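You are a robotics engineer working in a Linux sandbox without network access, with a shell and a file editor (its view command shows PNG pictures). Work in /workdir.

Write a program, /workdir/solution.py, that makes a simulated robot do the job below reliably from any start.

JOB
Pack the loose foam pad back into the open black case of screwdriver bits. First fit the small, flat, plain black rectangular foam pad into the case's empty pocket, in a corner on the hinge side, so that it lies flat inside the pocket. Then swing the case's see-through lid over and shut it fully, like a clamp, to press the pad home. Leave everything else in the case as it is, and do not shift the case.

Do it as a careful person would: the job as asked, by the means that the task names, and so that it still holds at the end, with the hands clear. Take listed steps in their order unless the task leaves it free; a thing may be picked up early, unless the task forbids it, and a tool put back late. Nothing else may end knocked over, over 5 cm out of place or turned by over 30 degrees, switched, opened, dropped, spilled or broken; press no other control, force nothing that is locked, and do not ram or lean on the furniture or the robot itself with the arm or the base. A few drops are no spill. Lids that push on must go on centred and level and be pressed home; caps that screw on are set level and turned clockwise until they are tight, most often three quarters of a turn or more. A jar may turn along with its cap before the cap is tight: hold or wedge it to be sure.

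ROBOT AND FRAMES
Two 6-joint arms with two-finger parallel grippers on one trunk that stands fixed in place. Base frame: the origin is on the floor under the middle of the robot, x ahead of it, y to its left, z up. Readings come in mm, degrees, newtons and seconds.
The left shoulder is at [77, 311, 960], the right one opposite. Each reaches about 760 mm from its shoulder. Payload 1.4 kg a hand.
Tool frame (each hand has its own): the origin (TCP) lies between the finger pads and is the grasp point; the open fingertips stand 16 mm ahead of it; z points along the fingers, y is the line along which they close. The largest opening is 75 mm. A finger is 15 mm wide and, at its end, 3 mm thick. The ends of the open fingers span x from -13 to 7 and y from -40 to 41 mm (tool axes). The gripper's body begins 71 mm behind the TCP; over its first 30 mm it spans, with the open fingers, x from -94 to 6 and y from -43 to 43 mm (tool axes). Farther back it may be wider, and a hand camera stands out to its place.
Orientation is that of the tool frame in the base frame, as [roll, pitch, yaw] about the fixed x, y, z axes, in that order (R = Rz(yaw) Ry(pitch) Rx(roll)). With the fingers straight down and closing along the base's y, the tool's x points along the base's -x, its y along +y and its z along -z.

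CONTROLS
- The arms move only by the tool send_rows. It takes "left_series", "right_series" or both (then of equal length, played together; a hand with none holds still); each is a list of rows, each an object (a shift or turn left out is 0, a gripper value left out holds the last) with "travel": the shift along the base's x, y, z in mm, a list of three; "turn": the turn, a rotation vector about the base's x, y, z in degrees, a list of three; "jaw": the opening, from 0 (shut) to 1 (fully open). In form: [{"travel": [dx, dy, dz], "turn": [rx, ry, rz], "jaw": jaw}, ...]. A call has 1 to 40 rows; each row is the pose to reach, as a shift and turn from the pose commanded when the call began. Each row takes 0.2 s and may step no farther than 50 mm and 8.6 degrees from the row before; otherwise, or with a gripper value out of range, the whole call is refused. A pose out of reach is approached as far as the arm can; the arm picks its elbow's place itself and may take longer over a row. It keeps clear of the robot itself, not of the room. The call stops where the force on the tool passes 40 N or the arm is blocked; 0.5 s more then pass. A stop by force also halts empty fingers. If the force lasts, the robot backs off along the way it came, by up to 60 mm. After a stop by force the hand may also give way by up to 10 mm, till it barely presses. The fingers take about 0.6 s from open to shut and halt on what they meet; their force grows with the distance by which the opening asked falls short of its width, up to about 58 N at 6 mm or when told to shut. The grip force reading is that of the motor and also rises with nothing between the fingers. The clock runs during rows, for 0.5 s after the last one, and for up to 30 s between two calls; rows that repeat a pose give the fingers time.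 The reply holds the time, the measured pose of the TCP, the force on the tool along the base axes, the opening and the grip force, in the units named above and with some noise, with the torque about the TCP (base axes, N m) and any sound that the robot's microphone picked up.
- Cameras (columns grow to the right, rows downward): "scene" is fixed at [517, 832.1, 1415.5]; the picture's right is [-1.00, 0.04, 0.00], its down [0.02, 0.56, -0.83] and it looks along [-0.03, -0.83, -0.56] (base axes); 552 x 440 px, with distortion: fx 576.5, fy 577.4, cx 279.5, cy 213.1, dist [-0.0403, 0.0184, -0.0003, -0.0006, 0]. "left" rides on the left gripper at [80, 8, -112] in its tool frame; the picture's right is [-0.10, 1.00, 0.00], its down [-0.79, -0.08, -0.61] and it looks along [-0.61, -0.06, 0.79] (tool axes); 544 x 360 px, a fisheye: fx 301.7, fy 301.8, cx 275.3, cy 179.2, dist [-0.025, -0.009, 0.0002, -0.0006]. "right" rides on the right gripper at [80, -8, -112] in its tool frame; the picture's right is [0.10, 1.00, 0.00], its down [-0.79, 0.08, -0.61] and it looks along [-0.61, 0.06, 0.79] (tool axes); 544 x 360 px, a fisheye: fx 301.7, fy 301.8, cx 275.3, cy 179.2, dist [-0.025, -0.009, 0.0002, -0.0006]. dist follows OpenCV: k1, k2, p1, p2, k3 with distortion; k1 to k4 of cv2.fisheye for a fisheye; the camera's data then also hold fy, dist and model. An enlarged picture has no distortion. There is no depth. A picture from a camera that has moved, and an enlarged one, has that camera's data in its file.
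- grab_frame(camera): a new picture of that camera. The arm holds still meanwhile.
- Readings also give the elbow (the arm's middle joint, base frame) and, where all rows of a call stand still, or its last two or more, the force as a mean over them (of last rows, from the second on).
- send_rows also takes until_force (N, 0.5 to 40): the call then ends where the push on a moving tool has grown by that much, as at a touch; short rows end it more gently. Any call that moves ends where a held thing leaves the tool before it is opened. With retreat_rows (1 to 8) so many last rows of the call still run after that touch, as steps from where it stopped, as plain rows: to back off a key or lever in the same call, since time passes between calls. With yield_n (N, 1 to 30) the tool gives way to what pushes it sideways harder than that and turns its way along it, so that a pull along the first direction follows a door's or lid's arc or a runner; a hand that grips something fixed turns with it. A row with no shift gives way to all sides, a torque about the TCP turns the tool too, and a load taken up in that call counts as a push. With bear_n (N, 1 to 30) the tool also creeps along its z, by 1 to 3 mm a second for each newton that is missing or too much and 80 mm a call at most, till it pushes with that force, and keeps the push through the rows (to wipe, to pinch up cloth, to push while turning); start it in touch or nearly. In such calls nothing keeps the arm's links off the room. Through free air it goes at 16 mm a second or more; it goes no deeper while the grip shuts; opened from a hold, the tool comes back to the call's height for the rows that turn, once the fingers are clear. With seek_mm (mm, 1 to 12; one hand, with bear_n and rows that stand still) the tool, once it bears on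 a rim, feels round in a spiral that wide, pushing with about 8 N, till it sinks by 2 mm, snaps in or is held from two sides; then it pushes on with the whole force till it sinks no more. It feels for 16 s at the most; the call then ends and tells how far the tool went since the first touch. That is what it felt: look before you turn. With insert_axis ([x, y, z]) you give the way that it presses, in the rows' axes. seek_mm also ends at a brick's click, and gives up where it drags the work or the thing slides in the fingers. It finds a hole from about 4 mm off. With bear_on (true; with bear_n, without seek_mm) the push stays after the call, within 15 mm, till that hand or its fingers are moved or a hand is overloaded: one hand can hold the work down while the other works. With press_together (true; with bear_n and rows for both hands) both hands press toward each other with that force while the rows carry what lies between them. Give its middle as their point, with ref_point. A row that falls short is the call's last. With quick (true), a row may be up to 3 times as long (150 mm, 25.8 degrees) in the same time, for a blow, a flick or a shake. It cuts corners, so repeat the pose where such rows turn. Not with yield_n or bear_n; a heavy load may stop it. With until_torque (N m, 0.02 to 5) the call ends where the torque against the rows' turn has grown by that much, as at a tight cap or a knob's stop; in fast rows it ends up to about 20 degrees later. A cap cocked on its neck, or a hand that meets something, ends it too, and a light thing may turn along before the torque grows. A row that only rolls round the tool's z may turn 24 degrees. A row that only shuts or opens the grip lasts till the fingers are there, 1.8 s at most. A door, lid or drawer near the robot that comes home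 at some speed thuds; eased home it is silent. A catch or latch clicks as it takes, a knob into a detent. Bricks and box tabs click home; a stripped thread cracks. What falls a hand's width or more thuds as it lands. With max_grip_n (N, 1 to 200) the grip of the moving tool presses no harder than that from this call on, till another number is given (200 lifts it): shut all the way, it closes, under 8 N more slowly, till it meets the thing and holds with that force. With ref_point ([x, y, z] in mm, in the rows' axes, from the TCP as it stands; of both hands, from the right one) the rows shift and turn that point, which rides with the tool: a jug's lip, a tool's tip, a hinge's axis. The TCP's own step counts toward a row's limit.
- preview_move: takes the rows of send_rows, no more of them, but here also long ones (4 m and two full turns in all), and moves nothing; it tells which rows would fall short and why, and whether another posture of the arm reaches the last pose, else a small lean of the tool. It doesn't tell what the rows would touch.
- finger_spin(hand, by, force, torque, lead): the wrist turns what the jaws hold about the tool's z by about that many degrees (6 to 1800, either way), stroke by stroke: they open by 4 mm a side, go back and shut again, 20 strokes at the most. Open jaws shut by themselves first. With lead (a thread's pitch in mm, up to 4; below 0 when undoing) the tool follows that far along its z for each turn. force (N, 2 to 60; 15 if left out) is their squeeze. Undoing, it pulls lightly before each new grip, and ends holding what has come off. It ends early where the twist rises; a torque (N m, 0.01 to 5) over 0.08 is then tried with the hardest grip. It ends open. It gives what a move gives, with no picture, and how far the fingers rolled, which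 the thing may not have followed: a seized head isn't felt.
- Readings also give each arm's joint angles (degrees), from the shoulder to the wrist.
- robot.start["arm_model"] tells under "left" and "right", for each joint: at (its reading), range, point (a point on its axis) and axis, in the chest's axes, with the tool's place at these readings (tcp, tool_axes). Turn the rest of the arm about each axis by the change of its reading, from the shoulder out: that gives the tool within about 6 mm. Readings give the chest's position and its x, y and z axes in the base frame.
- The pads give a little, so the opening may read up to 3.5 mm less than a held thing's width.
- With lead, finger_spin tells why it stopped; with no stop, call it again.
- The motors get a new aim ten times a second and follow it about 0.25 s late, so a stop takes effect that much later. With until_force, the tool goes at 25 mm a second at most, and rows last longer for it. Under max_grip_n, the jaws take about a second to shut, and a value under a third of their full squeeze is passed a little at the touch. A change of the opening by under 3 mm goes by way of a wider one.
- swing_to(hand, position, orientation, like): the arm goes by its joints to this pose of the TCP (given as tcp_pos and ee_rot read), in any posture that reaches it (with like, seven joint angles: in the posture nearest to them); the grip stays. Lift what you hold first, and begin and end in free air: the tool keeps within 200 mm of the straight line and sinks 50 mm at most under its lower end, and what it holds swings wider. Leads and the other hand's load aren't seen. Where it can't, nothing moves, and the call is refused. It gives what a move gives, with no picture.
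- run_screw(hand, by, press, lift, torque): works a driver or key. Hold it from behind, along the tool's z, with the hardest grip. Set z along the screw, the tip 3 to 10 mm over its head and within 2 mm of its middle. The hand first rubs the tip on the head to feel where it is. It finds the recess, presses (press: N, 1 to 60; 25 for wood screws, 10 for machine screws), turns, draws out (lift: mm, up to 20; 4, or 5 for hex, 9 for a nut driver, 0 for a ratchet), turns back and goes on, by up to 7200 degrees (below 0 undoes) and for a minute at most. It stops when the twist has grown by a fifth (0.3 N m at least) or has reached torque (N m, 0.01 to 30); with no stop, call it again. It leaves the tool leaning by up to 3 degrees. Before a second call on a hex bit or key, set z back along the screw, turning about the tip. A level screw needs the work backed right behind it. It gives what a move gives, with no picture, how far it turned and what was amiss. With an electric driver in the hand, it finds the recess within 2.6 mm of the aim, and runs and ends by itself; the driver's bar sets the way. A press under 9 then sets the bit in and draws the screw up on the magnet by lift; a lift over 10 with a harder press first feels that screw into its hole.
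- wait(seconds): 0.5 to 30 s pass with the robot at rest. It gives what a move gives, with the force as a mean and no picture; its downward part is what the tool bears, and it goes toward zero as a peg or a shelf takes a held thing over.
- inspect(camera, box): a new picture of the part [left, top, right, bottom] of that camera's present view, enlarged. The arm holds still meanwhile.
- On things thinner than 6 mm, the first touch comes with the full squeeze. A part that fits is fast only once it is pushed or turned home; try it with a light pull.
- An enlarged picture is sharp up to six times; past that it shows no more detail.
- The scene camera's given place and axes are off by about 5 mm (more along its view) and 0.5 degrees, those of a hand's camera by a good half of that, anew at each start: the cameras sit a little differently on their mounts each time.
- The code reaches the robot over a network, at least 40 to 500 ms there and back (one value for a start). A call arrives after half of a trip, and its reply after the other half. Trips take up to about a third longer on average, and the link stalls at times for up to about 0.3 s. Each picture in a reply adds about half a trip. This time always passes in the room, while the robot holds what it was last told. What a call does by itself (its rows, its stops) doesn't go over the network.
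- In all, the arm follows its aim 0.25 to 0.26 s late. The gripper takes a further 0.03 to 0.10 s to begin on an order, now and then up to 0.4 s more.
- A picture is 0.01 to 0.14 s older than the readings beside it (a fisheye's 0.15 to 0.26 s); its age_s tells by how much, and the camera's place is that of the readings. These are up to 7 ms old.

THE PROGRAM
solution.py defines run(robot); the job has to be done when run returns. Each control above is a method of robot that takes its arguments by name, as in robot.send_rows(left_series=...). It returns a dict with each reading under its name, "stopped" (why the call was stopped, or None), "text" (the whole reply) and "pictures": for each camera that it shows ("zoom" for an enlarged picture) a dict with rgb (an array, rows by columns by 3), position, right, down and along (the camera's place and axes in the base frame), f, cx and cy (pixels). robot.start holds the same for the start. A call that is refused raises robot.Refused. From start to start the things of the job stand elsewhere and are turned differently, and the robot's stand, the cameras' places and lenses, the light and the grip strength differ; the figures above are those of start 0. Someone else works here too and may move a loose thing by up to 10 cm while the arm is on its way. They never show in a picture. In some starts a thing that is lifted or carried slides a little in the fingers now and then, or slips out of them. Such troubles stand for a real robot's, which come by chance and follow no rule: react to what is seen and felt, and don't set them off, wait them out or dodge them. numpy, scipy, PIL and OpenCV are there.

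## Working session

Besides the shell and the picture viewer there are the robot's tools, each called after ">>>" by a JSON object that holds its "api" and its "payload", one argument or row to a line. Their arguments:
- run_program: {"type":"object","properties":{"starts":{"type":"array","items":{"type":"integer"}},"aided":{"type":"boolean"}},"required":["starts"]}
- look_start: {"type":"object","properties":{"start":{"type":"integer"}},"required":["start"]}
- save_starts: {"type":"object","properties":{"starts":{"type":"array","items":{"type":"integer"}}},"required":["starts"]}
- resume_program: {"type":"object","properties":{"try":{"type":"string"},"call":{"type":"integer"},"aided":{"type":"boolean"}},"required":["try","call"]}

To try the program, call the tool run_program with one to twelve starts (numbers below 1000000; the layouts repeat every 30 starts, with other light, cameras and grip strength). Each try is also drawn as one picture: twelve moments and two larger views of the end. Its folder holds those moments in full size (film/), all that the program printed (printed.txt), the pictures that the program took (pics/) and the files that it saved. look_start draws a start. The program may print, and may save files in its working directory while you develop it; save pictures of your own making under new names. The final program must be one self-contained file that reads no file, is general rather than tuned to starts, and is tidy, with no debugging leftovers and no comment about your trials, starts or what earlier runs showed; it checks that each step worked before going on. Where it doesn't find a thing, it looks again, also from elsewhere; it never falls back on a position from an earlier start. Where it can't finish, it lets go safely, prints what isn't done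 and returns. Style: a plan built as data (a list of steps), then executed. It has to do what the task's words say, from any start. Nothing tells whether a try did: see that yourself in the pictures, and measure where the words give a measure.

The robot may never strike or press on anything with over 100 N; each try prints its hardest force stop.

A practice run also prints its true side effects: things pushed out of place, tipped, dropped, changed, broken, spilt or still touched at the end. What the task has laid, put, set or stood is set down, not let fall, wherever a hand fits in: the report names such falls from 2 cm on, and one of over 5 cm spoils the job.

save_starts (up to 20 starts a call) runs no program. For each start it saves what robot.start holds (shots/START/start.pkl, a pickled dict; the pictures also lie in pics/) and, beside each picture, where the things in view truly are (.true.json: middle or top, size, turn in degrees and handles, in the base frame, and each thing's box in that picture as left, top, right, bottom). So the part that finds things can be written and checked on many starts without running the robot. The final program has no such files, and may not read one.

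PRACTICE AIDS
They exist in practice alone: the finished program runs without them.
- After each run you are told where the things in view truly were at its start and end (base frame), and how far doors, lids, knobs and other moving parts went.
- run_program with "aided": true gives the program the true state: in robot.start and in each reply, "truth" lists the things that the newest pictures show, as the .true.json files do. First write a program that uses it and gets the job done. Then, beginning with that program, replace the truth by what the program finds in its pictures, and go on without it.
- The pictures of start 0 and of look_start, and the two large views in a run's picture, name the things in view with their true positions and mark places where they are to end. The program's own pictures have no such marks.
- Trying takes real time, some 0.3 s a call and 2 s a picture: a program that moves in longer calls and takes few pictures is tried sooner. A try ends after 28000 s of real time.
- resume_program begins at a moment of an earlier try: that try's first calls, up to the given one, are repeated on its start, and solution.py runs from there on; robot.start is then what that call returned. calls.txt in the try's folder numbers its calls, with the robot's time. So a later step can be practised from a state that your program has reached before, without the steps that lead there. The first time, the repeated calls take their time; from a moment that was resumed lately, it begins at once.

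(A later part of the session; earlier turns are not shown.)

```bash
cd /workdir && ls && cat src/a_head.py src/b_geom.py src/c_view.py
```

```text
__pycache__
dev.py
exp_grasp.py
fit1.pkl
fit1.py
fit2.pkl
fit2.py
kin.py
lib.py
mont.py
pics
runs
shots
show.py
solution.py
src
start0
t1.py
t10.py
t11.py
t12.py
t13.py
t14.py
t15.py
t2.py
t3.py
t4.py
t5.py
t6.py
t7.py
t8.py
t9.py
"""Pack the foam pad into the bit case and shut the lid.

Units are mm, degrees and newtons. The case's frame has its origin on the table under the
middle of the empty pocket, x toward the hinge, y away from the bits and z up.
"""
import cv2
import numpy as np
from scipy.ndimage import map_coordinates
from scipy.spatial.transform import Rotation

TABLE_Z = 720.0
WORK_AREA = ((250.0, 720.0), (-330.0, 430.0))

PAD_HALF = np.array([19.5, 15.5, 4.5])
PAD_ROUNDING = 2.0

CASE_X, CASE_Y, CASE_CORNER = (-70.0, 25.0), (-140.0, 20.0), 11.5
CASE_MIDDLE = (-22.5, -30.0, 15.0)
RIM_Z, FLOOR_Z, WALL, BEVEL = 22.0, 3.0, 3.0, 1.0
CROSS_DIVIDER_X, LONG_DIVIDER_Y, DIVIDER_Z = (-24.5, -20.5), (-20.7, -17.3), 21.5
LABEL_X, LABEL_Y, LABEL_Z = (-39.5, -27.2), (-11.3, 11.0), 12.5

HINGE = np.array([27.0, -60.0, 22.0])
LID_LENGTH, LID_DEPTH, LID_OPEN = 97.0, 14.0, 124.0

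LID_PROP = ((62.0, -118.0, 0.0), (104.0, -2.0, 55.0))
BITS_Y, BITS_Z = -24.0, 31.0

TIP_CORNER = np.array([6.5, 0.0, 16.0])
GRIP_X, TIP_HEIGHT, APPROACH_GAP = -2.5, 4.5, 48.0
PAD_VIEW = (35.0, 55.0)
CARRY_HEIGHT = 33.0
BESIDE_CASE, RELAY_PLACE = (-50.0, 70.0, CARRY_HEIGHT), (-60.0, 90.0, 0.0)
INSERT_LEANS, RELAY_LEANS = (20, 23, 26, 29, 32, 35, 38, 41, 44), (20, 14, 26, 8, 32, 38)

FINGER_SECTIONS = ((16.0, (-3.5, 6.5), (0.0, 2.8)), (-11.0, (-29.0, 7.0), (0.5, 7.5)),
                   (-60.0, (-65.0, 8.0), (1.0, 28.0)))
MAX_GAP, MAX_ROWS = 75.0, 40
REST_PLACE = (300.0, 400.0, 985.0)
JOINT_MARGIN = np.array([4.0, 4.0, 42.0, 3.0, 4.0, 4.0])
JOINT_DRAG = np.array([0.18, 0.75, 0.25, 0.32, 0.32, 0.25])

UP = np.array([0.0, 0.0, 1.0])


class Unfinished(Exception):
    """A step could not be completed."""


# ---------------------------------------------------------------- geometry

def turn(x=0.0, y=0.0, z=0.0):
    """Rotation by these angles about the fixed x, y and z axes, in that order."""
    return Rotation.from_euler("xyz", [x, y, z], degrees=True).as_matrix()


def turn_vector(rot):
    return np.degrees(cv2.Rodrigues(rot)[0][:, 0])


def turn_by(vector):
    return cv2.Rodrigues(np.radians(vector))[0]


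def unit(v):
    return v / np.linalg.norm(v, axis=-1, keepdims=True)


def grid(*axes):
    """All combinations of the given values, one to a row."""
    return np.stack(np.meshgrid(*axes, indexing="ij"), -1).reshape(-1, len(axes)).astype(float)


class Pose:
    """A rigid placement: calling it maps points, @ chains placements."""

    def __init__(self, pos=(0.0, 0.0, 0.0), rot=np.eye(3)):
        self.pos, self.rot = np.array(pos, float), np.array(rot, float)

    def __call__(self, points):
        return np.asarray(points, float) @ self.rot.T + self.pos

    def __matmul__(self, other):
        return Pose(self(other.pos), self.rot @ other.rot)

    def inverse(self):
        return Pose(-self.rot.T @ self.pos, self.rot.T)

    def shifted(self, shift):
        return Pose(self.pos + shift, self.rot)

    def offset_to(self, other):
        """Shift and rotation vector that lead to the other pose."""
        return np.r_[other.pos - self.pos, turn_vector(other.rot @ self.rot.T)]

    def moved(self, offset):
        return Pose(self.pos + offset[:3], turn_by(offset[3:]) @ self.rot)

    def way_to(self, other, stride, swing=6.0):
        """Evenly spaced poses on the straight way to the other pose, that one included."""
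        offset = self.offset_to(other)
        count = int(max(np.linalg.norm(offset[:3]) / stride, np.linalg.norm(offset[3:]) / swing)) + 1
        return [self.moved(offset * (k + 1) / count) for k in range(count)]

    @property
    def heading(self):
        return float(np.degrees(np.arctan2(self.rot[1, 0], self.rot[0, 0])))

    @property
    def slant(self):
        return float(np.degrees(np.arccos(np.clip(self.rot[2, 2], -1, 1))))


# ---------------------------------------------------------------- pictures

class View:
    """A picture with its camera, and a mask of what is known to hide the scene."""

    def __init__(self, picture):
        self.data = picture
        self.rgb = np.asarray(picture["rgb"], np.float32)
        self.gray = cv2.GaussianBlur(self.rgb.mean(2), (0, 0), 0.6)
        self.camera = Pose(picture["position"],
                           np.column_stack([picture[k] for k in ("right", "down", "along")]))
        self.focal = picture["f"]
        self.clear = np.zeros(self.gray.shape, np.uint8)
        self.clear[2:-2, 2:-2] = 1

    def pixels(self, points):
        x, y, z = np.moveaxis((points - self.camera.pos) @ self.camera.rot, -1, 0)
        k = self.data.get("dist")
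        if self.data.get("model") == "fisheye":
            r = np.hypot(x, y) + 1e-9
            a = np.minimum(np.arctan2(r, z), 1.4)
            scale = a * (1 + k[0] * a**2 + k[1] * a**4 + k[2] * a**6 + k[3] * a**8) / r
        else:
            scale = 1 / np.maximum(z, 1e-3)
            if k is not None:
                r2 = np.minimum((x * x + y * y) * scale**2, 1.0)
                scale = scale * (1 + k[0] * r2 + k[1] * r2**2)
        return np.stack([self.data["cx"] + self.focal * scale * x,
                         self.data["cy"] + self.data.get("fy", self.focal) * scale * y], -1)

    def sample(self, points, image=None):
        uv = self.pixels(points)
        return map_coordinates(self.gray if image is None else image, [uv[..., 1], uv[..., 0]],
                               order=1, mode="nearest")

    def sees(self, points):
        uv = self.pixels(points)
        return map_coordinates(self.clear, [uv[..., 1], uv[..., 0]], order=0) > 0

    def hide(self, corners, margin):
        """Marks the picture of the convex body with these corners as hidden."""
        between = (corners[:, None] + corners[None]).reshape(-1, 3) / 2
        hull = cv2.convexHull(np.clip(self.pixels(between), -3000, 3000).astype(np.int32))
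        depth = np.linalg.norm(corners - self.camera.pos, axis=1).mean()
        cv2.fillConvexPoly(self.clear, hull, 0)
        cv2.polylines(self.clear, [hull], True, 0, max(1, int(2 * margin * self.focal / depth)))


def edge_rows(points, tangents, bright, contrast, sigma):
    """Edge samples: place, direction, the brighter side, least contrast, uncertainty."""
    count = len(points)
    return np.column_stack([points, np.broadcast_to(tangents, (count, 3)),
                            np.broadcast_to(bright, (count, 3)),
                            np.full(count, contrast), np.full(count, sigma)])


def line_edge(start, end, bright, contrast, sigma, spacing=1.5):
    start, end = np.array(start, float), np.array(end, float)
    count = max(2, int(np.linalg.norm(end - start) / spacing))
    steps = (np.arange(count)[:, None] + 0.5) / count
    return edge_rows(start + steps * (end - start), unit(end - start), bright, contrast, sigma)


def silhouette(corners, rounding, eye, contrast, sigma, spacing):
    """Outline of a dark convex body, the hull of its corners grown by the rounding."""
    middle = corners.mean(0)
    ahead = unit(middle - eye)
    side = unit(np.cross(ahead, [0.31, 0.52, 0.09]))
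    rays = corners - eye
    flat = rays @ np.column_stack([side, np.cross(ahead, side)]) / (rays @ ahead)[:, None]
    starts = corners[cv2.convexHull(flat.astype(np.float32), returnPoints=False)[:, 0]]
    spans = np.roll(starts, -1, 0) - starts
    lengths = np.linalg.norm(spans, axis=1)
    outward = unit(np.cross(spans, starts - eye))
    outward *= np.sign(((starts - middle) * outward).sum(1))[:, None]
    counts = np.maximum(1, np.round(lengths / spacing)).astype(int)
    which = np.repeat(np.arange(len(starts)), counts)
    steps = np.concatenate([(np.arange(n) + 0.5) / n for n in counts])[:, None]
    points = starts[which] + steps * spans[which] + rounding * outward[which]
    return edge_rows(points, unit(spans)[which], outward[which], contrast, sigma)


def find_edges(view, rows, pose, reach):
    """Searches the picture across each edge sample.

    Gives the samples' places, search directions, offsets found (NaN where there is no
    edge) and uncertainties, for the samples that are in view.
    """
    points, tangents = pose(rows[:, :3]), rows[:, 3:6] @ pose.rot.T
    rays = points - view.camera.pos
    across = unit(np.cross(tangents, rays))
    across *= np.sign((across * (rows[:, 6:9] @ pose.rot.T)).sum(1) + 1e-9)[:, None]
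    pixel = np.linalg.norm(rays, axis=1) / view.focal
    seen = view.sees(points) & view.sees(points + 3 * pixel[:, None] * across)
    points, tangents, across, pixel, rows = (a[seen] for a in (points, tangents, across, pixel, rows))
    if not len(points):
        return points, across, pixel, pixel
    step = max(0.6 * np.median(pixel), reach / 24)
    offsets = step * np.arange(-int(reach / step) - 4, int(reach / step) + 5)
    line = points[:, None] + offsets[None, :, None] * across[:, None]
    profile = sum(view.sample(line + (k * 1.5 * pixel[:, None] * tangents)[:, None])
                  for k in (-1, 0, 1)) / 3
    rise = profile[:, 4:] - profile[:, :-4]
    offsets = offsets[2:-2]
    peaks = (rise[:, 1:-1] >= rise[:, :-2]) & (rise[:, 1:-1] >= rise[:, 2:])
    near = np.exp(-0.5 * (offsets[1:-1] / (reach + step)) ** 2)
    best = np.argmax(peaks * rise[:, 1:-1] * near, axis=1) + 1
    index = np.arange(len(points))
    before, top, after = (rise[index, best + k] for k in (-1, 0, 1))
    found = offsets[best] + step * 0.5 * (before - after) / np.minimum(before - 2 * top + after, -1e-6)
    level = profile[index, best + 2] + 8
    good = peaks[index, best - 1] & (top / level > rows[:, 9])
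    return points, across, np.where(good, found, np.nan), np.hypot(rows[:, 10], 0.3 * pixel)


def fit_pose(views, outline, start, spread, reaches, pivot=(0, 0, 0)):
    """Fits a body's edges to the views, searching less far in each round.

    The spread tells how far the pose may lie from the start, in mm and degrees along the
    base's axes. Gives the pose and the share of the edges in view that agree with it.
    """
    to_pivot = Pose(pivot)
    anchor = pose = start @ to_pivot
    prior = np.diag(1 / np.asarray(spread, float) ** 2)
    share = 0.0
    for reach in reaches:
        body = pose @ to_pivot.inverse()
        parts = [find_edges(v, outline(body.inverse()(v.camera.pos)), body, reach) for v in views]
        points, across, found, sigma = (np.concatenate(a) for a in zip(*parts))
        good = ~np.isnan(found)
        if good.sum() < 8:
            return body, 0.0
        jac = np.hstack([across, np.radians(np.cross(points - pose.pos, across))])[good]
        found, sigma = found[good], sigma[good]
        pull, change = prior @ pose.offset_to(anchor), np.zeros(6)
        for tolerance in reach * np.array([1, 0.6, 0.4, 0.25, 0.2, 0.2]):
            scale = np.hypot(sigma, tolerance)
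            weight = 1 / (4 * scale**2 * (1 + ((found - jac @ change) / scale) ** 2) ** 2)
            change = np.linalg.solve(jac.T * weight @ jac + prior, jac.T @ (weight * found) + pull)
        pose = pose.moved(change)
        share = np.sum(np.abs(found - jac @ change) < 2 * sigma + 0.15) / len(good)
    return pose @ to_pivot.inverse(), float(share)
```

```bash
cd /workdir && cat src/d_models.py src/e_find.py src/g_arm.py
```

```text
# ---------------------------------------------------------------- shapes

def rounded_rectangle(xs, ys, radius, inset):
    """Corner arcs of a rounded rectangle, drawn in by the inset, and their outward normals."""
    angles = np.radians(np.arange(4)[:, None] * 90 + np.linspace(0, 90, 6))
    normals = np.stack([np.cos(angles), np.sin(angles)], -1)
    centres = np.array([[xs[1] - radius, ys[1] - radius], [xs[0] + radius, ys[1] - radius],
                        [xs[0] + radius, ys[0] + radius], [xs[1] - radius, ys[0] + radius]])
    return (centres[:, None] + (radius - inset) * normals).reshape(-1, 2)


def at_height(points, z):
    return np.column_stack([points, np.full(len(points), z)])


def case_corners():
    ring = rounded_rectangle(CASE_X, CASE_Y, CASE_CORNER, BEVEL)
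    return np.vstack([at_height(ring, BEVEL), at_height(ring, RIM_Z - BEVEL)])


def case_outline(eye):
    """The case against the table; on the hinge side the lid makes the edge less sure."""
    rows = silhouette(case_corners(), BEVEL, eye, 0.3, 0.15, 2.0)
    by_hinge = rows[:, 0] > CASE_X[1] - 2
    rows[by_hinge, 10] = 0.4
    return rows[~(by_hinge & (rows[:, 1] < LONG_DIVIDER_Y[1]))]


def case_details(eye):
    """The outline, the magnetiser's label and the lit tops of the dividers."""
    inner_x, inner_y = (CASE_X[0] + WALL, CASE_X[1] - WALL), CASE_Y[1] - WALL
    rows = [case_outline(eye)]
    for side, sign in ((0, 1), (1, -1)):
        x, y = CROSS_DIVIDER_X[side], LONG_DIVIDER_Y[side]
        rows.append(line_edge([x, LONG_DIVIDER_Y[1] + 2, DIVIDER_Z], [x, inner_y - 2, DIVIDER_Z],
                              [sign, 0, 0], 0.05, 0.2))
        rows.append(line_edge([inner_x[0] + 2, y, DIVIDER_Z], [inner_x[1] - 2, y, DIVIDER_Z],
                              [0, sign, 0], 0.05, 0.3, 3.0))
        x, y = LABEL_X[side], LABEL_Y[side]
        rows.append(line_edge([x, LABEL_Y[0] + 1, LABEL_Z], [x, LABEL_Y[1] - 1, LABEL_Z],
                              [sign, 0, 0], 0.2, 0.2))
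        rows.append(line_edge([LABEL_X[0] + 1, y, LABEL_Z], [LABEL_X[1] - 1, y, LABEL_Z],
                              [0, sign, 0], 0.2, 0.15, 1.0))
    return np.vstack(rows)


def lid_pose(angle):
    """The lid's frame in the case's: on the hinge, and like the case's when the lid is shut."""
    return Pose(HINGE, turn(y=angle))


def lid_corners(angle):
    return lid_pose(angle)(grid([-LID_LENGTH, 0], np.subtract(CASE_Y, HINGE[1]), [0, LID_DEPTH]))


def pad_corners(inset=0.0):
    return grid([-1, 1], [-1, 1], [-1, 1]) * (PAD_HALF - inset)


def pad_outline(eye):
    return silhouette(pad_corners(PAD_ROUNDING), PAD_ROUNDING, eye, 0.15, 0.1, 1.0)



PALM = grid([-94, 8], [-52, 52], [-58, -105])


def finger_corners(gap, side, part):
    """Corners of a finger's tip (part 0) or root (part 1) in the tool's frame."""
    return np.array([[x, side * (gap / 2 + y), z]
                     for z, xs, ys in FINGER_SECTIONS[part:part + 2] for x in xs for y in ys])


def finger_outline(gap, eye):
    rows = np.vstack([silhouette(finger_corners(gap, side, 0), 0.0, eye, 0.2, 0.15, 0.6)
                      for side in (-1, 1)])
    return rows[rows[:, 2] > -5]


# ---------------------------------------------------------------- finding things

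def footprint(corners, eye, cell, size):
    """Which cells of the table a convex body covers, as seen from the eye."""
    shadow = corners[:, :2] + (corners[:, :2] - eye[:2]) * corners[:, 2:] / np.maximum(
        eye[2] - corners[:, 2:], 5)
    mask = np.zeros((2 * size + 1,) * 2, np.uint8)
    return cv2.fillConvexPoly(mask, cv2.convexHull(np.int32(shadow[:, ::-1] / cell + size + 0.5)), 1)


def dark_places(view, corners, covers, headings, area, cell):
    """Poses on the table where a dark body stands out, the clearest first.

    What the covers (convex bodies that go with it) hide is left out of the comparison.
    """
    xs, ys = (np.arange(low, high, cell) for low, high in area)
    table = at_height(grid(xs, ys), TABLE_Z).reshape(len(xs), len(ys), 3)
    seen = view.sees(table).astype(np.float32)
    level = cv2.morphologyEx(np.log(view.sample(table) + 10), cv2.MORPH_OPEN, np.ones((3, 3))) * seen
    eye = view.camera.pos - table.mean((0, 1))
    size = int(np.linalg.norm(corners, axis=1).max() / cell) + 20
    scores = []
    for heading in headings:
        body, *hidden = (footprint(c @ turn(z=heading).T, eye, cell, size) for c in [corners] + covers)
        free = 1 - np.max([0 * body] + hidden, axis=0)
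        ring = cv2.dilate(body, np.ones((9, 9))) - cv2.dilate(body, np.ones((3, 3)))
        stats = []
        for mask in (cv2.erode(body * free, np.ones((3, 3))), ring * free):
            kernel = np.float32(mask / max(mask.sum(), 1))
            share, total, square = (cv2.filter2D(a, -1, kernel, borderType=cv2.BORDER_CONSTANT)
                                    for a in (seen, level, level * level))
            mean, square = total / np.maximum(share, 0.01), square / np.maximum(share, 0.01)
            stats.append((share, mean, np.sqrt(np.maximum(square - mean**2, 0))))
        (share_in, dark, mottle_in), (share_out, light, mottle_out) = stats
        scores.append((light - dark - mottle_in - mottle_out) * (share_in > 0.6) * (share_out > 0.4))
    best, which = np.max(scores, axis=0), np.argmax(scores, axis=0)
    peaks = np.argwhere((best >= cv2.dilate(best, np.ones((15, 15)))) & (best > 0.2))
    return [(best[i, j], Pose(table[i, j], turn(z=headings[which[i, j]])))
            for i, j in sorted(peaks, key=lambda p: -best[p[0], p[1]])]


# ---------------------------------------------------------------- arms

def pointing(heading, lean):
    """Fingers down, tipped toward the heading by the lean, and closing across the heading."""
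    return turn(z=heading) @ turn(y=-lean) @ np.diag([-1.0, 1.0, -1.0])


class Chain:
    """The kinematics of one arm."""

    def __init__(self, start, side):
        model = start["arm_model"][side]
        self.used = np.linalg.norm(model["axis"], axis=1) > 0
        self.home, self.limits, self.points, axes = (
            np.array(model[key], float)[self.used] for key in ("at", "range", "point", "axis"))
        self.axes = unit(axes)
        self.points += start["chest position"]
        self.tool = Pose(np.add(model["tcp"], start["chest position"]),
                         Rotation.from_matrix(np.transpose(model["tool_axes"])).as_matrix())

    def links(self, joints):
        """The tool's pose, and each joint's point and axis."""
        link, points, axes = Pose(), [], []
        for point, axis, angle in zip(self.points, self.axes, joints - self.home):
            points.append(link(point))
            axes.append(link.rot @ axis)
            rot = turn_by(axis * angle)
            link = link @ Pose(point - rot @ point, rot)
        return link @ self.tool, np.array(points), np.array(axes)

    def solve(self, target, joints=None, margin=0.5):
        """Joint angles for the pose that keep this far from their limits, or None."""
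        joints = self.home if joints is None else joints
        weights = np.array([1, 1, 1, 3, 3, 3])
        misses = [np.inf] * 4
        while len(misses) < 60:
            tool, points, axes = self.links(joints)
            error = tool.offset_to(target) * weights
            misses.append(np.linalg.norm(error))
            if misses[-1] < 0.02:
                return joints
            if misses[-1] > 0.9 * misses[-5]:
                break
            jac = np.hstack([np.radians(np.cross(axes, tool.pos - points)), axes]) * weights
            step = np.linalg.solve(jac @ jac.T + 0.005 * np.eye(len(joints)), jac @ error)
            joints = np.clip(joints + step * min(1, 20 / np.abs(step).max()),
                             self.limits[:, 0] + margin, self.limits[:, 1] - margin)
        return None


class Arm:
    """One arm with its hand camera.

    Poses are those of the real tool: the readings, turned by the tilt error that the camera
    last showed. Each joint is led by the angle that its friction holds it back.
    """

    def __init__(self, robot, side):
        self.robot, self.side = robot, side
        self.chain = Chain(robot.start, side)
        self.reply = robot.start
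        self.skew = np.eye(3)
        self.stated_mount = self.pose.inverse() @ View(robot.start["pictures"][side]).camera
        self.mount, self.mount_share = self.stated_mount, 0.0
        self.drag = JOINT_DRAG
        self.bias = np.zeros(len(self.drag))
        self.command = self.stated_pose
        self.rest = Pose(np.multiply(REST_PLACE, [1, 1 if side == "left" else -1, 1]), pointing(0, 0))

    def read(self, name):
        return np.array(self.reply[f"{self.side}_{name}"], float)

    @property
    def stated_pose(self):
        return Pose(self.read("tcp_pos"), turn(*self.read("ee_rot")))

    @property
    def pose(self):
        return Pose(self.stated_pose.pos, self.skew @ self.stated_pose.rot)

    @property
    def joints(self):
        stated = self.read("joint angles")[self.chain.used]
        solved = self.chain.solve(self.stated_pose, stated, -5)
        return stated if solved is None else solved

    @property
    def gap(self):
        return float(self.read("finger_gap"))

    def solve(self, pose, joints=None, margin=0.5):
        return self.chain.solve(Pose(pose.pos, self.skew.T @ pose.rot), joints, margin)

    def reaches(self, poses, margin=JOINT_MARGIN):
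        """Whether the poses can be taken one after another, well inside the joints' ranges."""
        joints = None
        for pose in poses:
            joints = self.solve(pose, joints, margin)
            if joints is None:
                return False
        return True

    def send(self, rows, **options):
        self.reply = self.robot.send_rows(**{f"{self.side}_series": rows}, **options)

    def drive(self, path, gaps=None, **options):
        """Takes the joints along the path; tells whether that went without a stop."""
        anchor = self.joints
        sense, aims = np.zeros(len(anchor)), []
        for joints in path:
            turned = np.abs(joints - anchor) > 0.05
            sense = np.where(turned, np.sign(joints - anchor), sense)
            anchor = np.where(turned, joints, anchor)
            aims.append(joints + self.bias + sense * self.drag)
        for first in range(0, len(aims), MAX_ROWS):
            rows = []
            for k, aim in enumerate(aims[first:first + MAX_ROWS], first):
                offset = self.command.offset_to(self.chain.links(aim)[0])
                rows.append({"travel": offset[:3].tolist(), "turn": offset[3:].tolist()})
                if gaps is not None:
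                    rows[-1]["jaw"] = float(gaps[k] / MAX_GAP)
            self.send(rows, **options)
            if self.reply["stopped"] or "out of reach" in self.reply["text"]:
                self.command = self.stated_pose
                return False
            self.command = self.command.moved(offset)
        short = np.clip(path[-1] - self.joints, -0.3, 0.3)
        self.bias = np.clip(self.bias + 0.25 * short * np.abs(sense), -0.8, 0.8)
        self.drag = np.clip(self.drag + 0.15 * short * sense, 0.5 * JOINT_DRAG, 1.5 * JOINT_DRAG)
        return True

    def follow(self, poses, gaps=None, **options):
        path = [self.joints]
        for pose in poses:
            path.append(self.solve(pose, path[-1]))
            if path[-1] is None:
                raise Unfinished(f"the {self.side} arm cannot reach {np.round(pose.pos)}")
        return self.drive(path[1:], gaps, **options)

    def move(self, *targets, stride=25.0, **options):
        """Goes straight from target to target, by about the stride in each row."""
        poses = [self.pose]
        for target in targets:
            poses += poses[-1].way_to(target, stride)
        return self.follow(poses[1:] + poses[-1:], **options)

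    def settle(self, target, miss, tries=8):
        """Goes to the target, again and again till miss(pose) is under 1; tells whether it is."""
        for _ in range(tries):
            if miss(self.pose) < 1 or not self.move(target, stride=6):
                break
            trace("settle", self.pose.offset_to(target))
        return miss(self.pose) < 1

    def sinking(self):
        """The tool's shift for each mm that it sinks when only the shoulder turns, and that turn."""
        tool, points, axes = self.chain.links(self.joints)
        rate = np.radians(np.cross(axes[1], tool.pos - points[1]))
        return rate / -rate[2], np.eye(len(axes))[1] / -rate[2]

    def sink(self, depth):
        """Lowers the tool by the shoulder alone, so that no other joint can stick or jump."""
        joints, step = self.joints, self.sinking()[1]
        depths = np.linspace(0, depth, int(abs(depth) / 1.5) + 2)[1:]
        return self.drive([joints + step * d for d in [*depths, depth]])

    def set_gap(self, gap, **options):
        self.send([{"jaw": float(gap / MAX_GAP)}], **options)

    def level(self, thing):
        """Corrects the tilt error by a thing known to lie level; gives its corrected pose."""
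        change = turn(z=thing.heading) @ thing.rot.T
        pivot = self.pose.pos
        self.skew = change @ self.skew
        return Pose(pivot + change @ (thing.pos - pivot), change @ thing.rot)
```

```bash
cd /workdir && cat src/h_look.py src/i_route.py lib.py show.py solution.py; ls runs/017_start29 runs/017_start29/pics
```

```text
# ---------------------------------------------------------------- looking

class Sight:
    """A new picture of one camera, from which parts can be enlarged."""

    def __init__(self, robot, name):
        self.robot, self.name = robot, name
        self.correction, self.covers = Pose(), []
        self.picture = robot.grab_frame(camera=name)["pictures"][name]

    def view(self, picture):
        view = View(picture)
        view.camera = self.correction @ view.camera
        for corners in self.covers:
            view.hide(corners, 1.5)
        return view

    @property
    def wide(self):
        return self.view(self.picture)

    def enlarge(self, points, margin):
        """An enlarged view of the points and of the margin (mm) around them."""
        wide = self.wide
        size = np.array(wide.gray.shape[::-1])
        pixels = np.clip(wide.pixels(points), 0, size)
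        depth = np.linalg.norm(points - wide.camera.pos, axis=1).min()
        half = np.clip(np.ptp(pixels, axis=0).max() / 2 + margin * wide.focal / depth, 30, size[1] / 2)
        middle = np.clip((pixels.min(0) + pixels.max(0)) / 2, half, size - half)
        box = [int(v) for v in np.r_[middle - half, middle + half]]
        return self.view(self.robot.inspect(camera=self.name, box=box)["pictures"]["zoom"])


class HandSight(Sight):
    """A hand camera's picture, with the arm's corrections and the fingers masked out."""

    def __init__(self, arm):
        super().__init__(arm.robot, arm.side)
        stated = View(self.picture).camera
        tool = stated @ arm.stated_mount.inverse()
        self.tool = Pose(tool.pos, arm.skew @ tool.rot)
        self.correction = self.tool @ arm.mount @ stated.inverse()
        self.covers = [self.tool(finger_corners(arm.gap, side, part))
                       for side in (-1, 1) for part in (0, 1)] + [self.tool(PALM)]


def measure_mount(arm):
    """Finds where the camera really sits from where it shows the fingertips."""
    sight = HandSight(arm)
    sight.covers = []
    tips = np.vstack([finger_corners(arm.gap, side, 0) for side in (-1, 1)])
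    view = sight.enlarge(sight.tool(tips), 5)
    fingers, share = fit_pose([view], lambda eye: finger_outline(arm.gap, eye), sight.tool,
                              [3, 3, 3, 0.3, 0.3, 0.3], [5, 3, 2, 1, 0.6, 0.5])
    note("fingers", [view], lambda eye: finger_outline(arm.gap, eye), fingers, share)
    if share > arm.mount_share:
        arm.mount, arm.mount_share = fingers.inverse() @ sight.tool @ arm.mount, share


def around(pose, reach):
    return tuple((middle - reach, middle + reach) for middle in pose.pos[:2])


def spot_case(sight, area, tilt):
    """The case in this area, or None; the camera may be tilted by so many degrees."""
    wide = sight.wide
    spread = [12, 12, 10, tilt, tilt, 5]
    lid, behind = lid_corners(LID_OPEN), grid([20, 60], [-160, 40], [0, RIM_Z])
    found = []
    for score, pose in dark_places(wide, case_corners(), [lid, behind], np.arange(-30, 31, 6), area, 3)[:4]:
        pose, share = fit_pose([wide], case_details, pose, spread, [10, 8, 5, 4, 3, 2], CASE_MIDDLE)
        found.append((score * share, pose))
    for _, pose in sorted(found, key=lambda item: -item[0])[:2]:
        view = sight.enlarge(pose(case_corners()), 10)
        view.hide(pose(lid), 1)
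        pose, share = fit_pose([view], case_details, pose, spread, [4, 3, 2, 1.5, 1], CASE_MIDDLE)
        note("spot case", [view], case_details, pose, share)
        if share > 0.55:
            return pose
    return None


def spot_pad(sight, area, tilt):
    """The pad lying on the table in this area, or None."""
    lying = Pose([0, 0, PAD_HALF[2]])
    for score, pose in dark_places(sight.wide, lying(pad_corners()), [], np.arange(0, 180, 12), area, 1.5)[:3]:
        pose = pose @ lying
        view = sight.enlarge(pose(pad_corners()), 10)
        pose, share = fit_pose([view], pad_outline, pose, [12, 12, 10, tilt, tilt, 15],
                               [7, 5, 4, 3, 2, 1.5, 1, 0.6])
        note("spot pad %.2f" % score, [view], pad_outline, pose, share)
        if share > 0.7:
            return pose
    return None


def on_table(pose, height):
    return Pose([*pose.pos[:2], TABLE_Z + height], turn(z=pose.heading))


# ---------------------------------------------------------------- routes

def hand_points(gap):
    """Points spread over the fingers, the palm, the wrist and the hand camera."""
    points = [grid(np.linspace(-94, 8, 6), np.linspace(-45, 45, 5), [-71, -100]),
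              grid([-80, -44, -8], [-36, 0, 36], [-130, -165, -200]),
              grid([20, 40, 62, 98], [-24, 0, 24], [-96, -130])]
    for side in (-1, 1):
        for part in (0, 1):
            corners = finger_corners(gap, side, part)
            points.append((corners[:, None] + corners[None]).reshape(-1, 3) / 2)
    return np.vstack(points)


def clearance(tool, case, gap=APPROACH_GAP, lid_angle=LID_OPEN):
    """How far the hand keeps from the case with its bits, its lid and the prop behind it."""
    points = (case.inverse() @ tool)(hand_points(gap))
    boxes = [(points, (CASE_X[0], CASE_Y[0] - 20, 0), (CASE_X[1], CASE_Y[1], RIM_Z)),
             (points, (CASE_X[0], CASE_Y[0], 0), (CASE_X[1], BITS_Y, BITS_Z)),
             (points, *LID_PROP),
             (lid_pose(lid_angle).inverse()(points), (-LID_LENGTH - 3, -80, -8), (0, 80, LID_DEPTH))]
    return min(np.linalg.norm(p - np.clip(p, low, high), axis=1).min() for p, low, high in boxes)


def grip_pose(pad, lean, back=0.0, up=0.0):
    """The tool's pose for holding the pad by its upper half, or back and up from there."""
    rot = pointing(0, lean)
    corner = np.array([GRIP_X - back, 0, TIP_HEIGHT - PAD_HALF[2] + up])
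    return pad @ Pose(corner - rot @ TIP_CORNER, rot)


def pad_at(case, x, y, z):
    """The pad, lined up with the case, with the middle of its underside at this place."""
    return case @ Pose([x, y, z + PAD_HALF[2]])


def can_pick(arm, pad, lean, case):
    poses = [grip_pose(pad, lean, *offset) for offset in (PAD_VIEW, (0, 30), (0, 0))]
    return arm.reaches(poses) and min(clearance(pose, case) for pose in poses) > 8


def can_insert(arm, lean, case):
    places = (BESIDE_CASE, (0, 0, CARRY_HEIGHT))
    return arm.reaches([grip_pose(pad_at(case, *place), lean) for place in places])


def choose_grip(arms, pad, case):
    """Arm, lean and pad pose for picking, and whether that arm can go on to the pocket."""
    pads = [pad, pad @ Pose(rot=turn(z=180))]
    for direct, leans in ((True, INSERT_LEANS), (False, RELAY_LEANS)):
        for lean in leans:
            for arm in arms:
                if (can_insert(arm, lean, case) if direct
                        else can_pick(arm, pad_at(case, *RELAY_PLACE), lean, case)):
                    for turned in pads:
                        if can_pick(arm, turned, lean, case):
                            return arm, lean, turned, direct
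    raise Unfinished("neither hand can reach the pad")


def travel(arm, target, case, lifts=(0, 40, 80, 130), stride=35.0, lid_angle=LID_OPEN):
    """Takes the lowest way to the target that is in reach and clear of the case."""
    start = arm.pose
    room = min(20, *(clearance(pose, case, arm.gap, lid_angle) for pose in (start, target))) - 3
    shoulder = arm.chain.points[1]
    for lift in lifts:
        for pull in (0, 40, 90):
            stops = [pose.shifted(UP * min(lift, max(0, TABLE_Z + 200 - pose.pos[2]))
                                  + pull * unit((shoulder - pose.pos) * [1, 1, 0]))
                     for pose in (start, target)]
            poses = [start]
            for stop in (stops if lift or pull else []) + [target]:
                poses += poses[-1].way_to(stop, stride)
            if arm.reaches(poses[1:], 1.0) and all(
                    clearance(pose, case, arm.gap, lid_angle) > room for pose in poses[1:]):
                if not arm.follow(poses[1:] + [target]):
                    raise Unfinished(f"the {arm.side} arm was stopped: {arm.reply['stopped']}")
                return
    raise Unfinished(f"the {arm.side} arm finds no clear way to {np.round(target.pos)}")


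import glob,pickle,json,os,sys
exec(''.join(open(f).read() for f in sorted(glob.glob('/workdir/src/*.py'))))
from mont import *
np.set_printoptions(precision=2,suppress=True,linewidth=200)
def draw(view,items,g=.6,reach=1.):
    a=br(view.rgb,g);a[view.clear==0]=a[view.clear==0]*np.array([1,.85,.85])
    for outline,pose in items:
        P,A,F,S=find_edges(view,outline(pose.inverse()(view.camera.pos)),pose,reach)
        for u,f,s in zip(view.pixels(P),F,S):
            cv2.circle(a,tuple(int(x) for x in u*16),16,(0,0,255) if np.isnan(f) else (0,255,0) if abs(f)<2*s+.15 else (0,200,255),-1,cv2.LINE_AA,4)
    return a
def tool_of(r,h): return Pose(r[h+'_tcp_pos'],turn(*r[h+'_ee_rot']))
NOTES=[]
def note(tag,views,outline,pose,share):
    print(' ',tag,'pos',pose.pos,'rot',turn_vector(turn(z=-pose.heading)@pose.rot)[:2],'hd %.1f share %.2f'%(pose.heading,share))
    NOTES.append((tag,[(v.data,v.camera.pos,v.camera.rot,v.clear.copy()) for v in views],pose.pos,pose.rot,share))
    for k,v in enumerate(views):
        a=draw(v,[(outline,pose)]);cv2.putText(a,'%d %s %.2f'%(len(NOTES)-1,tag,share),(4,16),0,.55,(255,0,255),2)
        cv2.imwrite('n%03d_%d.jpg'%(len(NOTES)-1,k),a,[cv2.IMWRITE_JPEG_QUALITY,92])
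def dump():
    pickle.dump(NOTES,open('notes.pkl','wb'))
def load(run):
    out=[]
    for tag,vs,p,R,sh in pickle.load(open(glob.glob(f'/workdir/runs/{run:03d}_*')[0]+'/notes.pkl','rb')):
        V=[]
        for d,cp,cr,cl in vs:
            v=View(d);v.camera=Pose(cp,cr);v.clear=cl;V.append(v)
        out.append((tag,V,Pose(p,R),sh))
    return out
def truth(rep,name):
    for t in rep.get('truth',[]):
        if t['name']==name: return t
def trace(*a): print('   ',*a)
import sys,glob,cv2
from mont import mont
d=glob.glob('runs/%03d_*'%int(sys.argv[1]))[0]
fs=sorted(glob.glob(d+'/n*.jpg'))
if len(sys.argv)>2 and sys.argv[2]!='all':
    sel=[]
    for a in sys.argv[2].split(','):
        if '-' in a: x,y=a.split('-');sel+=list(range(int(x),int(y)+1))
        else: sel.append(int(a))
    fs=[f for f in fs if int(f.split('/')[-1][1:4]) in sel]
size=int(sys.argv[3]) if len(sys.argv)>3 else 400
mont([cv2.imread(f) for f in fs],min(len(fs),max(1,1640//size)),'pics/a.png',size)
import sys;sys.path.insert(0,'/workdir')
from lib import *
def run(robot):
    try: go(robot)
    finally: dump()
def go(robot):
    arms=[Arm(robot,'right'),Arm(robot,'left')]
    sight=Sight(robot,'scene')
    case=on_table(spot_case(sight,WORK_AREA,.7),0);pad=on_table(spot_pad(sight,WORK_AREA,.7),4.5)
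    A,lean,pad,direct=choose_grip(arms,pad,case);print(A.side,lean,direct);hd=pad.rot[:,0]
    for a in arms:
        if a is not A: a.move(a.rest,stride=40)
    def settle(T,xy,z): A.settle(T,lambda p:np.abs(p.offset_to(T)/[xy,xy,z,1,1,1]).max())
    def look_pad(pad,tag):
        s=HandSight(A);v=s.enlarge(pad(pad_corners()),8)
        p,sh=fit_pose([v],pad_outline,pad,[4,4,4,3,3,3],[6,4,3,2,1.5,1,.6,.5]);note(tag,[v],pad_outline,p,sh)
        rel=p.inverse()@s.tool;print('    tips in pad frame',rel([[6.5,-A.gap/2,16],[6.5,A.gap/2,16]]).ravel(),'gap',A.gap,A.read('finger_force'))
        assert sh>.5
        return p,s
    A.set_gap(50);travel(A,grip_pose(pad,lean,35,55),case)
    measure_mount(A);print('mount',(A.mount@A.stated_mount.inverse()).pos)
    pad=A.level(spot_pad(HandSight(A),around(pad,130),4));print('skew',turn_vector(A.skew),pad.pos)
    if pad.rot[:,0]@hd<0: pad=pad@Pose(rot=turn(z=180))
    A.move(grip_pose(pad,lean,0,18),stride=12)
    A.mount_share=0;measure_mount(A);print('mount',(A.mount@A.stated_mount.inverse()).pos)
    pad=A.level(look_pad(pad,'hover')[0]);print('skew',turn_vector(A.skew),pad.pos)
    A.set_gap(44)
    settle(grip_pose(pad,lean),1.5,.6)
    pad=A.level(look_pad(pad,'low')[0]);print('skew',turn_vector(A.skew),pad.pos)
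    settle(grip_pose(pad,lean),1.5,.6)
    pad,s=look_pad(pad,'at')
    A.set_gap(0,max_grip_n=10)
    pad,s=look_pad(pad,'gripped');held=s.tool.inverse()@pad
    A.move(A.pose.shifted([0,0,30]),stride=6)
    pad,s=look_pad(A.pose@held,'lifted');held=s.tool.inverse()@pad;print('held',held.pos,turn_vector(held.rot.T@pointing(0,lean).T))
    def over(x,y,z): return pad_at(case,x,y,z)@held.inverse()
    travel(A,over(-50,70,33),case,stride=12)
    pad,s=look_pad(A.pose@held,'beside');held=s.tool.inverse()@pad;print('held',held.pos,turn_vector(held.rot.T@pointing(0,lean).T))
    s.covers.append(pad(pad_corners()))
    case=A.level(spot_case(s,around(case,60),4));print('skew',turn_vector(A.skew),case.pos)
    for p in((-20,35,33),(0,0,31),(0,0,25),(0,0,25),None):
        if p and p[2]>26: A.move(over(*p),stride=8)
        elif p: settle(over(*p).shifted(-3.5*A.sinking()[0]*[1,1,0]),.5,1.5)
        else: A.sink((case.inverse()@A.pose@held).pos[2]-4.5-16);trace('sunk',A.read('contact_force'),A.read('mean force'))
        s=HandSight(A);pad=s.tool@held
        v=s.enlarge(pad(pad_corners()),8);q,sh=fit_pose([v],pad_outline,pad,[1,1,1,1,1,1],[1.5,1,.6,.5]);note('pad',[v],pad_outline,q,sh)
        s.covers.append(pad(pad_corners()))
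        V=[s.wide,s.enlarge(case(grid([-70,25],[-25,20],[0,22])),3)]
        c,sh=fit_pose(V,case_details,case,[3,3,3,2,2,2],[4,3,2,1.5,1,.7,.7],CASE_MIDDLE);note('case',V,case_details,c,sh)
        rel=c.inverse()@pad
        r=robot.grab_frame(camera=A.side);tp=truth(r,'foam pad')
        print('  >> rel',rel.pos-[0,0,4.5],turn_vector(rel.rot),'true',tp and (np.array(tp['centre'])-POCKET(robot)-[0,0,1.5],tp['yaw'],tp['tilt']))
        case=A.level(c);print('skew',turn_vector(A.skew),case.pos)
    A.set_gap(35)
    s=HandSight(A);note('released',[s.enlarge(case(grid([-25,25],[-20,20],[0,22])),5)],pad_outline,case@Pose([0,0,7.5]),0)
    A.sink(-12)
    for p in((0,0,45),(15,0,80)):
        A.move(over(*p))
        s=HandSight(A);note('after',[s.enlarge(case(grid([-25,25],[-20,20],[0,22])),5)],pad_outline,case@Pose([0,0,7.5]),0)
def POCKET(robot): return np.array(truth(robot.start,'bit case pocket')['top'])
runs/017_start29:
calls.txt
film
film.png
n000_0.jpg
n001_0.jpg
n002_0.jpg
n003_0.jpg
n004_0.jpg
n005_0.jpg
n006_0.jpg
n007_0.jpg
n008_0.jpg
n009_0.jpg
n010_0.jpg
notes.pkl
pics
printed.txt
solution.py

runs/017_start29/pics:
000_left.json
000_left.png
000_right.json
000_right.png
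000_scene.json
000_scene.png
001_scene.json
001_scene.png
002_zoom.json
002_zoom.png
003_zoom.json
003_zoom.png
009_right.json
009_right.png
010_zoom.json
010_zoom.png
011_right.json
011_right.png
012_zoom.json
012_zoom.png
014_right.json
014_right.png
015_zoom.json
015_zoom.png
016_right.json
016_right.png
018_zoom.json
018_zoom.png
024_right.json
024_right.png
025_zoom.json
025_zoom.png
029_right.json
029_right.png
030_zoom.json
030_zoom.png
033_right.json
033_right.png
034_zoom.json
034_zoom.png
036_right.json
036_right.png
037_zoom.json
037_zoom.png
040_right.json
040_right.png
041_zoom.json
041_zoom.png
```

```bash
cd /workdir && cat runs/017_start29/printed.txt; cat mont.py; cat runs/017_start29/pics/040_right.json; python -c "
import cv2
from mont import *
a=cv2.imread('runs/017_start29/pics/040_right.png');cv2.imwrite('pics/a.png',cv2.resize(a,None,fx=2,fy=2))"
```

```text
  spot case pos [541.75 -37.55 729.2 ] rot [1.   0.39] hd 0.1 share 0.93
  spot pad 0.92 pos [394.33  54.38 735.71] rot [ 0.47 -0.07] hd 17.4 share 0.92
right 20 True
  fingers pos [357.64  45.48 793.76] rot [-177.37    0.  ] hd -162.5 share 1.00
mount [ 0.39 -2.49 -2.78]
  spot pad 0.67 pos [394.41  47.43 721.8 ] rot [0.14 1.32] hd 16.3 share 1.00
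skew [ 0.24 -1.31  0.  ] [396.1   47.74 722.68]
  fingers pos [393.24  46.71 756.67] rot [-177.23    0.03] hd -163.4 share 0.98
mount [ 0.39 -2.47 -2.96]
  hover pos [396.9   47.42 723.4 ] rot [ 0.07 -0.1 ] hd 15.9 share 1.00
    tips in pad frame [ -4.19 -24.7   16.27  -4.73  25.39  16.17] gap 50.1 0.0
skew [ 0.14 -1.23  0.  ] [396.85  47.36 723.39]
    settle [ 0.86  0.55  1.85  0.21 -0.02 -0.08]
    settle [ 1.26  0.15  0.75  0.09 -0.26 -0.24]
    settle [ 0.86  0.05  0.45  0.3   0.01 -0.04]
  low pos [397.26  48.22 723.73] rot [-0.03  0.04] hd 15.9 share 1.00
    tips in pad frame [ -3.79 -22.36  -0.92  -3.81  21.64  -1.12] gap 44.0 0.1
skew [ 0.19 -1.26  0.  ] [397.27  48.23 723.73]
    settle [ 0.57  0.32  0.79  0.02 -0.14 -0.15]
    settle [-0.03  0.02 -0.81  0.26  0.04  0.15]
    settle [-0.73 -0.78  0.09 -0.22  0.32  0.11]
  at pos [397.03  48.06 723.54] rot [-0.01 -0.03] hd 15.9 share 1.00
    tips in pad frame [ -1.36 -20.67   0.06  -1.28  23.33   0.16] gap 44.0 0.0
  gripped pos [396.93  49.12 724.5 ] rot [0.32 0.11] hd 16.0 share 0.89
    tips in pad frame [ -1.65 -15.27  -0.94  -1.55  15.43  -1.05] gap 30.7 8.1
  lifted pos [396.01  48.66 752.31] rot [0.39 0.17] hd 16.0 share 1.00
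    tips in pad frame [ -1.8  -15.25  -0.96  -1.72  15.45  -1.08] gap 30.7 8.0
held [ 4.5  -0.09 15.66] [-0.22 -0.49 -0.16]
  beside pos [490.44  33.74 758.04] rot [0.2  0.23] hd 0.5 share 1.00
    tips in pad frame [ -1.78 -15.27  -0.77  -1.7   15.44  -0.9 ] gap 30.7 8.0
held [ 4.58 -0.09 15.82] [-0.22 -0.48 -0.14]
Traceback (most recent call last):
  File "solution.py", line 4, in run
    try: go(robot)
         ~~^^^^^^^
  File "solution.py", line 40, in go
    case=A.level(spot_case(s,around(case,60),4));print('skew',turn_vector(A.skew),case.pos)
  File "<string>", line 549, in level
AttributeError: 'NoneType' object has no attribute 'heading'
import cv2,numpy as np
def br(a,g=.55): return np.ascontiguousarray((255*(a/255.)**g).astype(np.uint8)[...,::-1])
def mont(ims,cols,out,size=544):
    T=[]
    for a in ims:
        s=size/max(a.shape[:2]);a=cv2.resize(a,None,fx=s,fy=s,interpolation=cv2.INTER_AREA if s<1 else cv2.INTER_CUBIC)
        t=np.zeros((size,size,3),np.uint8);t[:a.shape[0],:a.shape[1]]=a[:size,:size];T.append(t)
    while len(T)%cols:T.append(np.zeros_like(T[0]))
    cv2.imwrite(out,np.vstack([np.hstack(T[i:i+cols]) for i in range(0,len(T),cols)]))
def plot(series,w=800,h=210,title='',step=None):
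    a=np.full((h,w,3),255,np.uint8);lo=min(np.nanmin(s) for s in series);hi=max(np.nanmax(s) for s in series);pad=(hi-lo)*.05+1e-9;lo-=pad;hi+=pad
    step=step or 10**np.floor(np.log10((hi-lo)/2))
    for y in np.arange(np.ceil(lo/step),hi/step)*step:
        v=int((hi-y)/(hi-lo)*h);cv2.line(a,(0,v),(w,v),(220,220,220));cv2.putText(a,'%g'%round(y,3),(0,v),0,.35,(0,0,0))
    for s,c in zip(series,[(200,80,0),(0,0,230),(0,150,0),(150,0,150)]):
        P=np.c_[np.linspace(25,w-5,len(s)),(hi-np.array(s))/(hi-lo)*h].astype(np.int32);cv2.polylines(a,[P],False,c,1,cv2.LINE_AA)
        for p in P: cv2.circle(a,tuple(map(int,p)),2,c,-1)
    cv2.putText(a,title,(30,12),0,.45,(0,0,0));cv2.rectangle(a,(0,0),(w-1,h-1),(0,0,0));return a
{"position": [377.1, 25.1, 853.8], "right": [-0.0985, 0.9945, -0.0365], "down": [0.5445, 0.0845, 0.8344], "along": [0.8329, 0.0623, -0.5498], "f": 301.7, "cx": 275.3, "cy": 179.2, "fy": 301.8, "dist": [-0.025, -0.009, 0.0002, -0.0006], "model": "fisheye", "age_s": 0.23}
```

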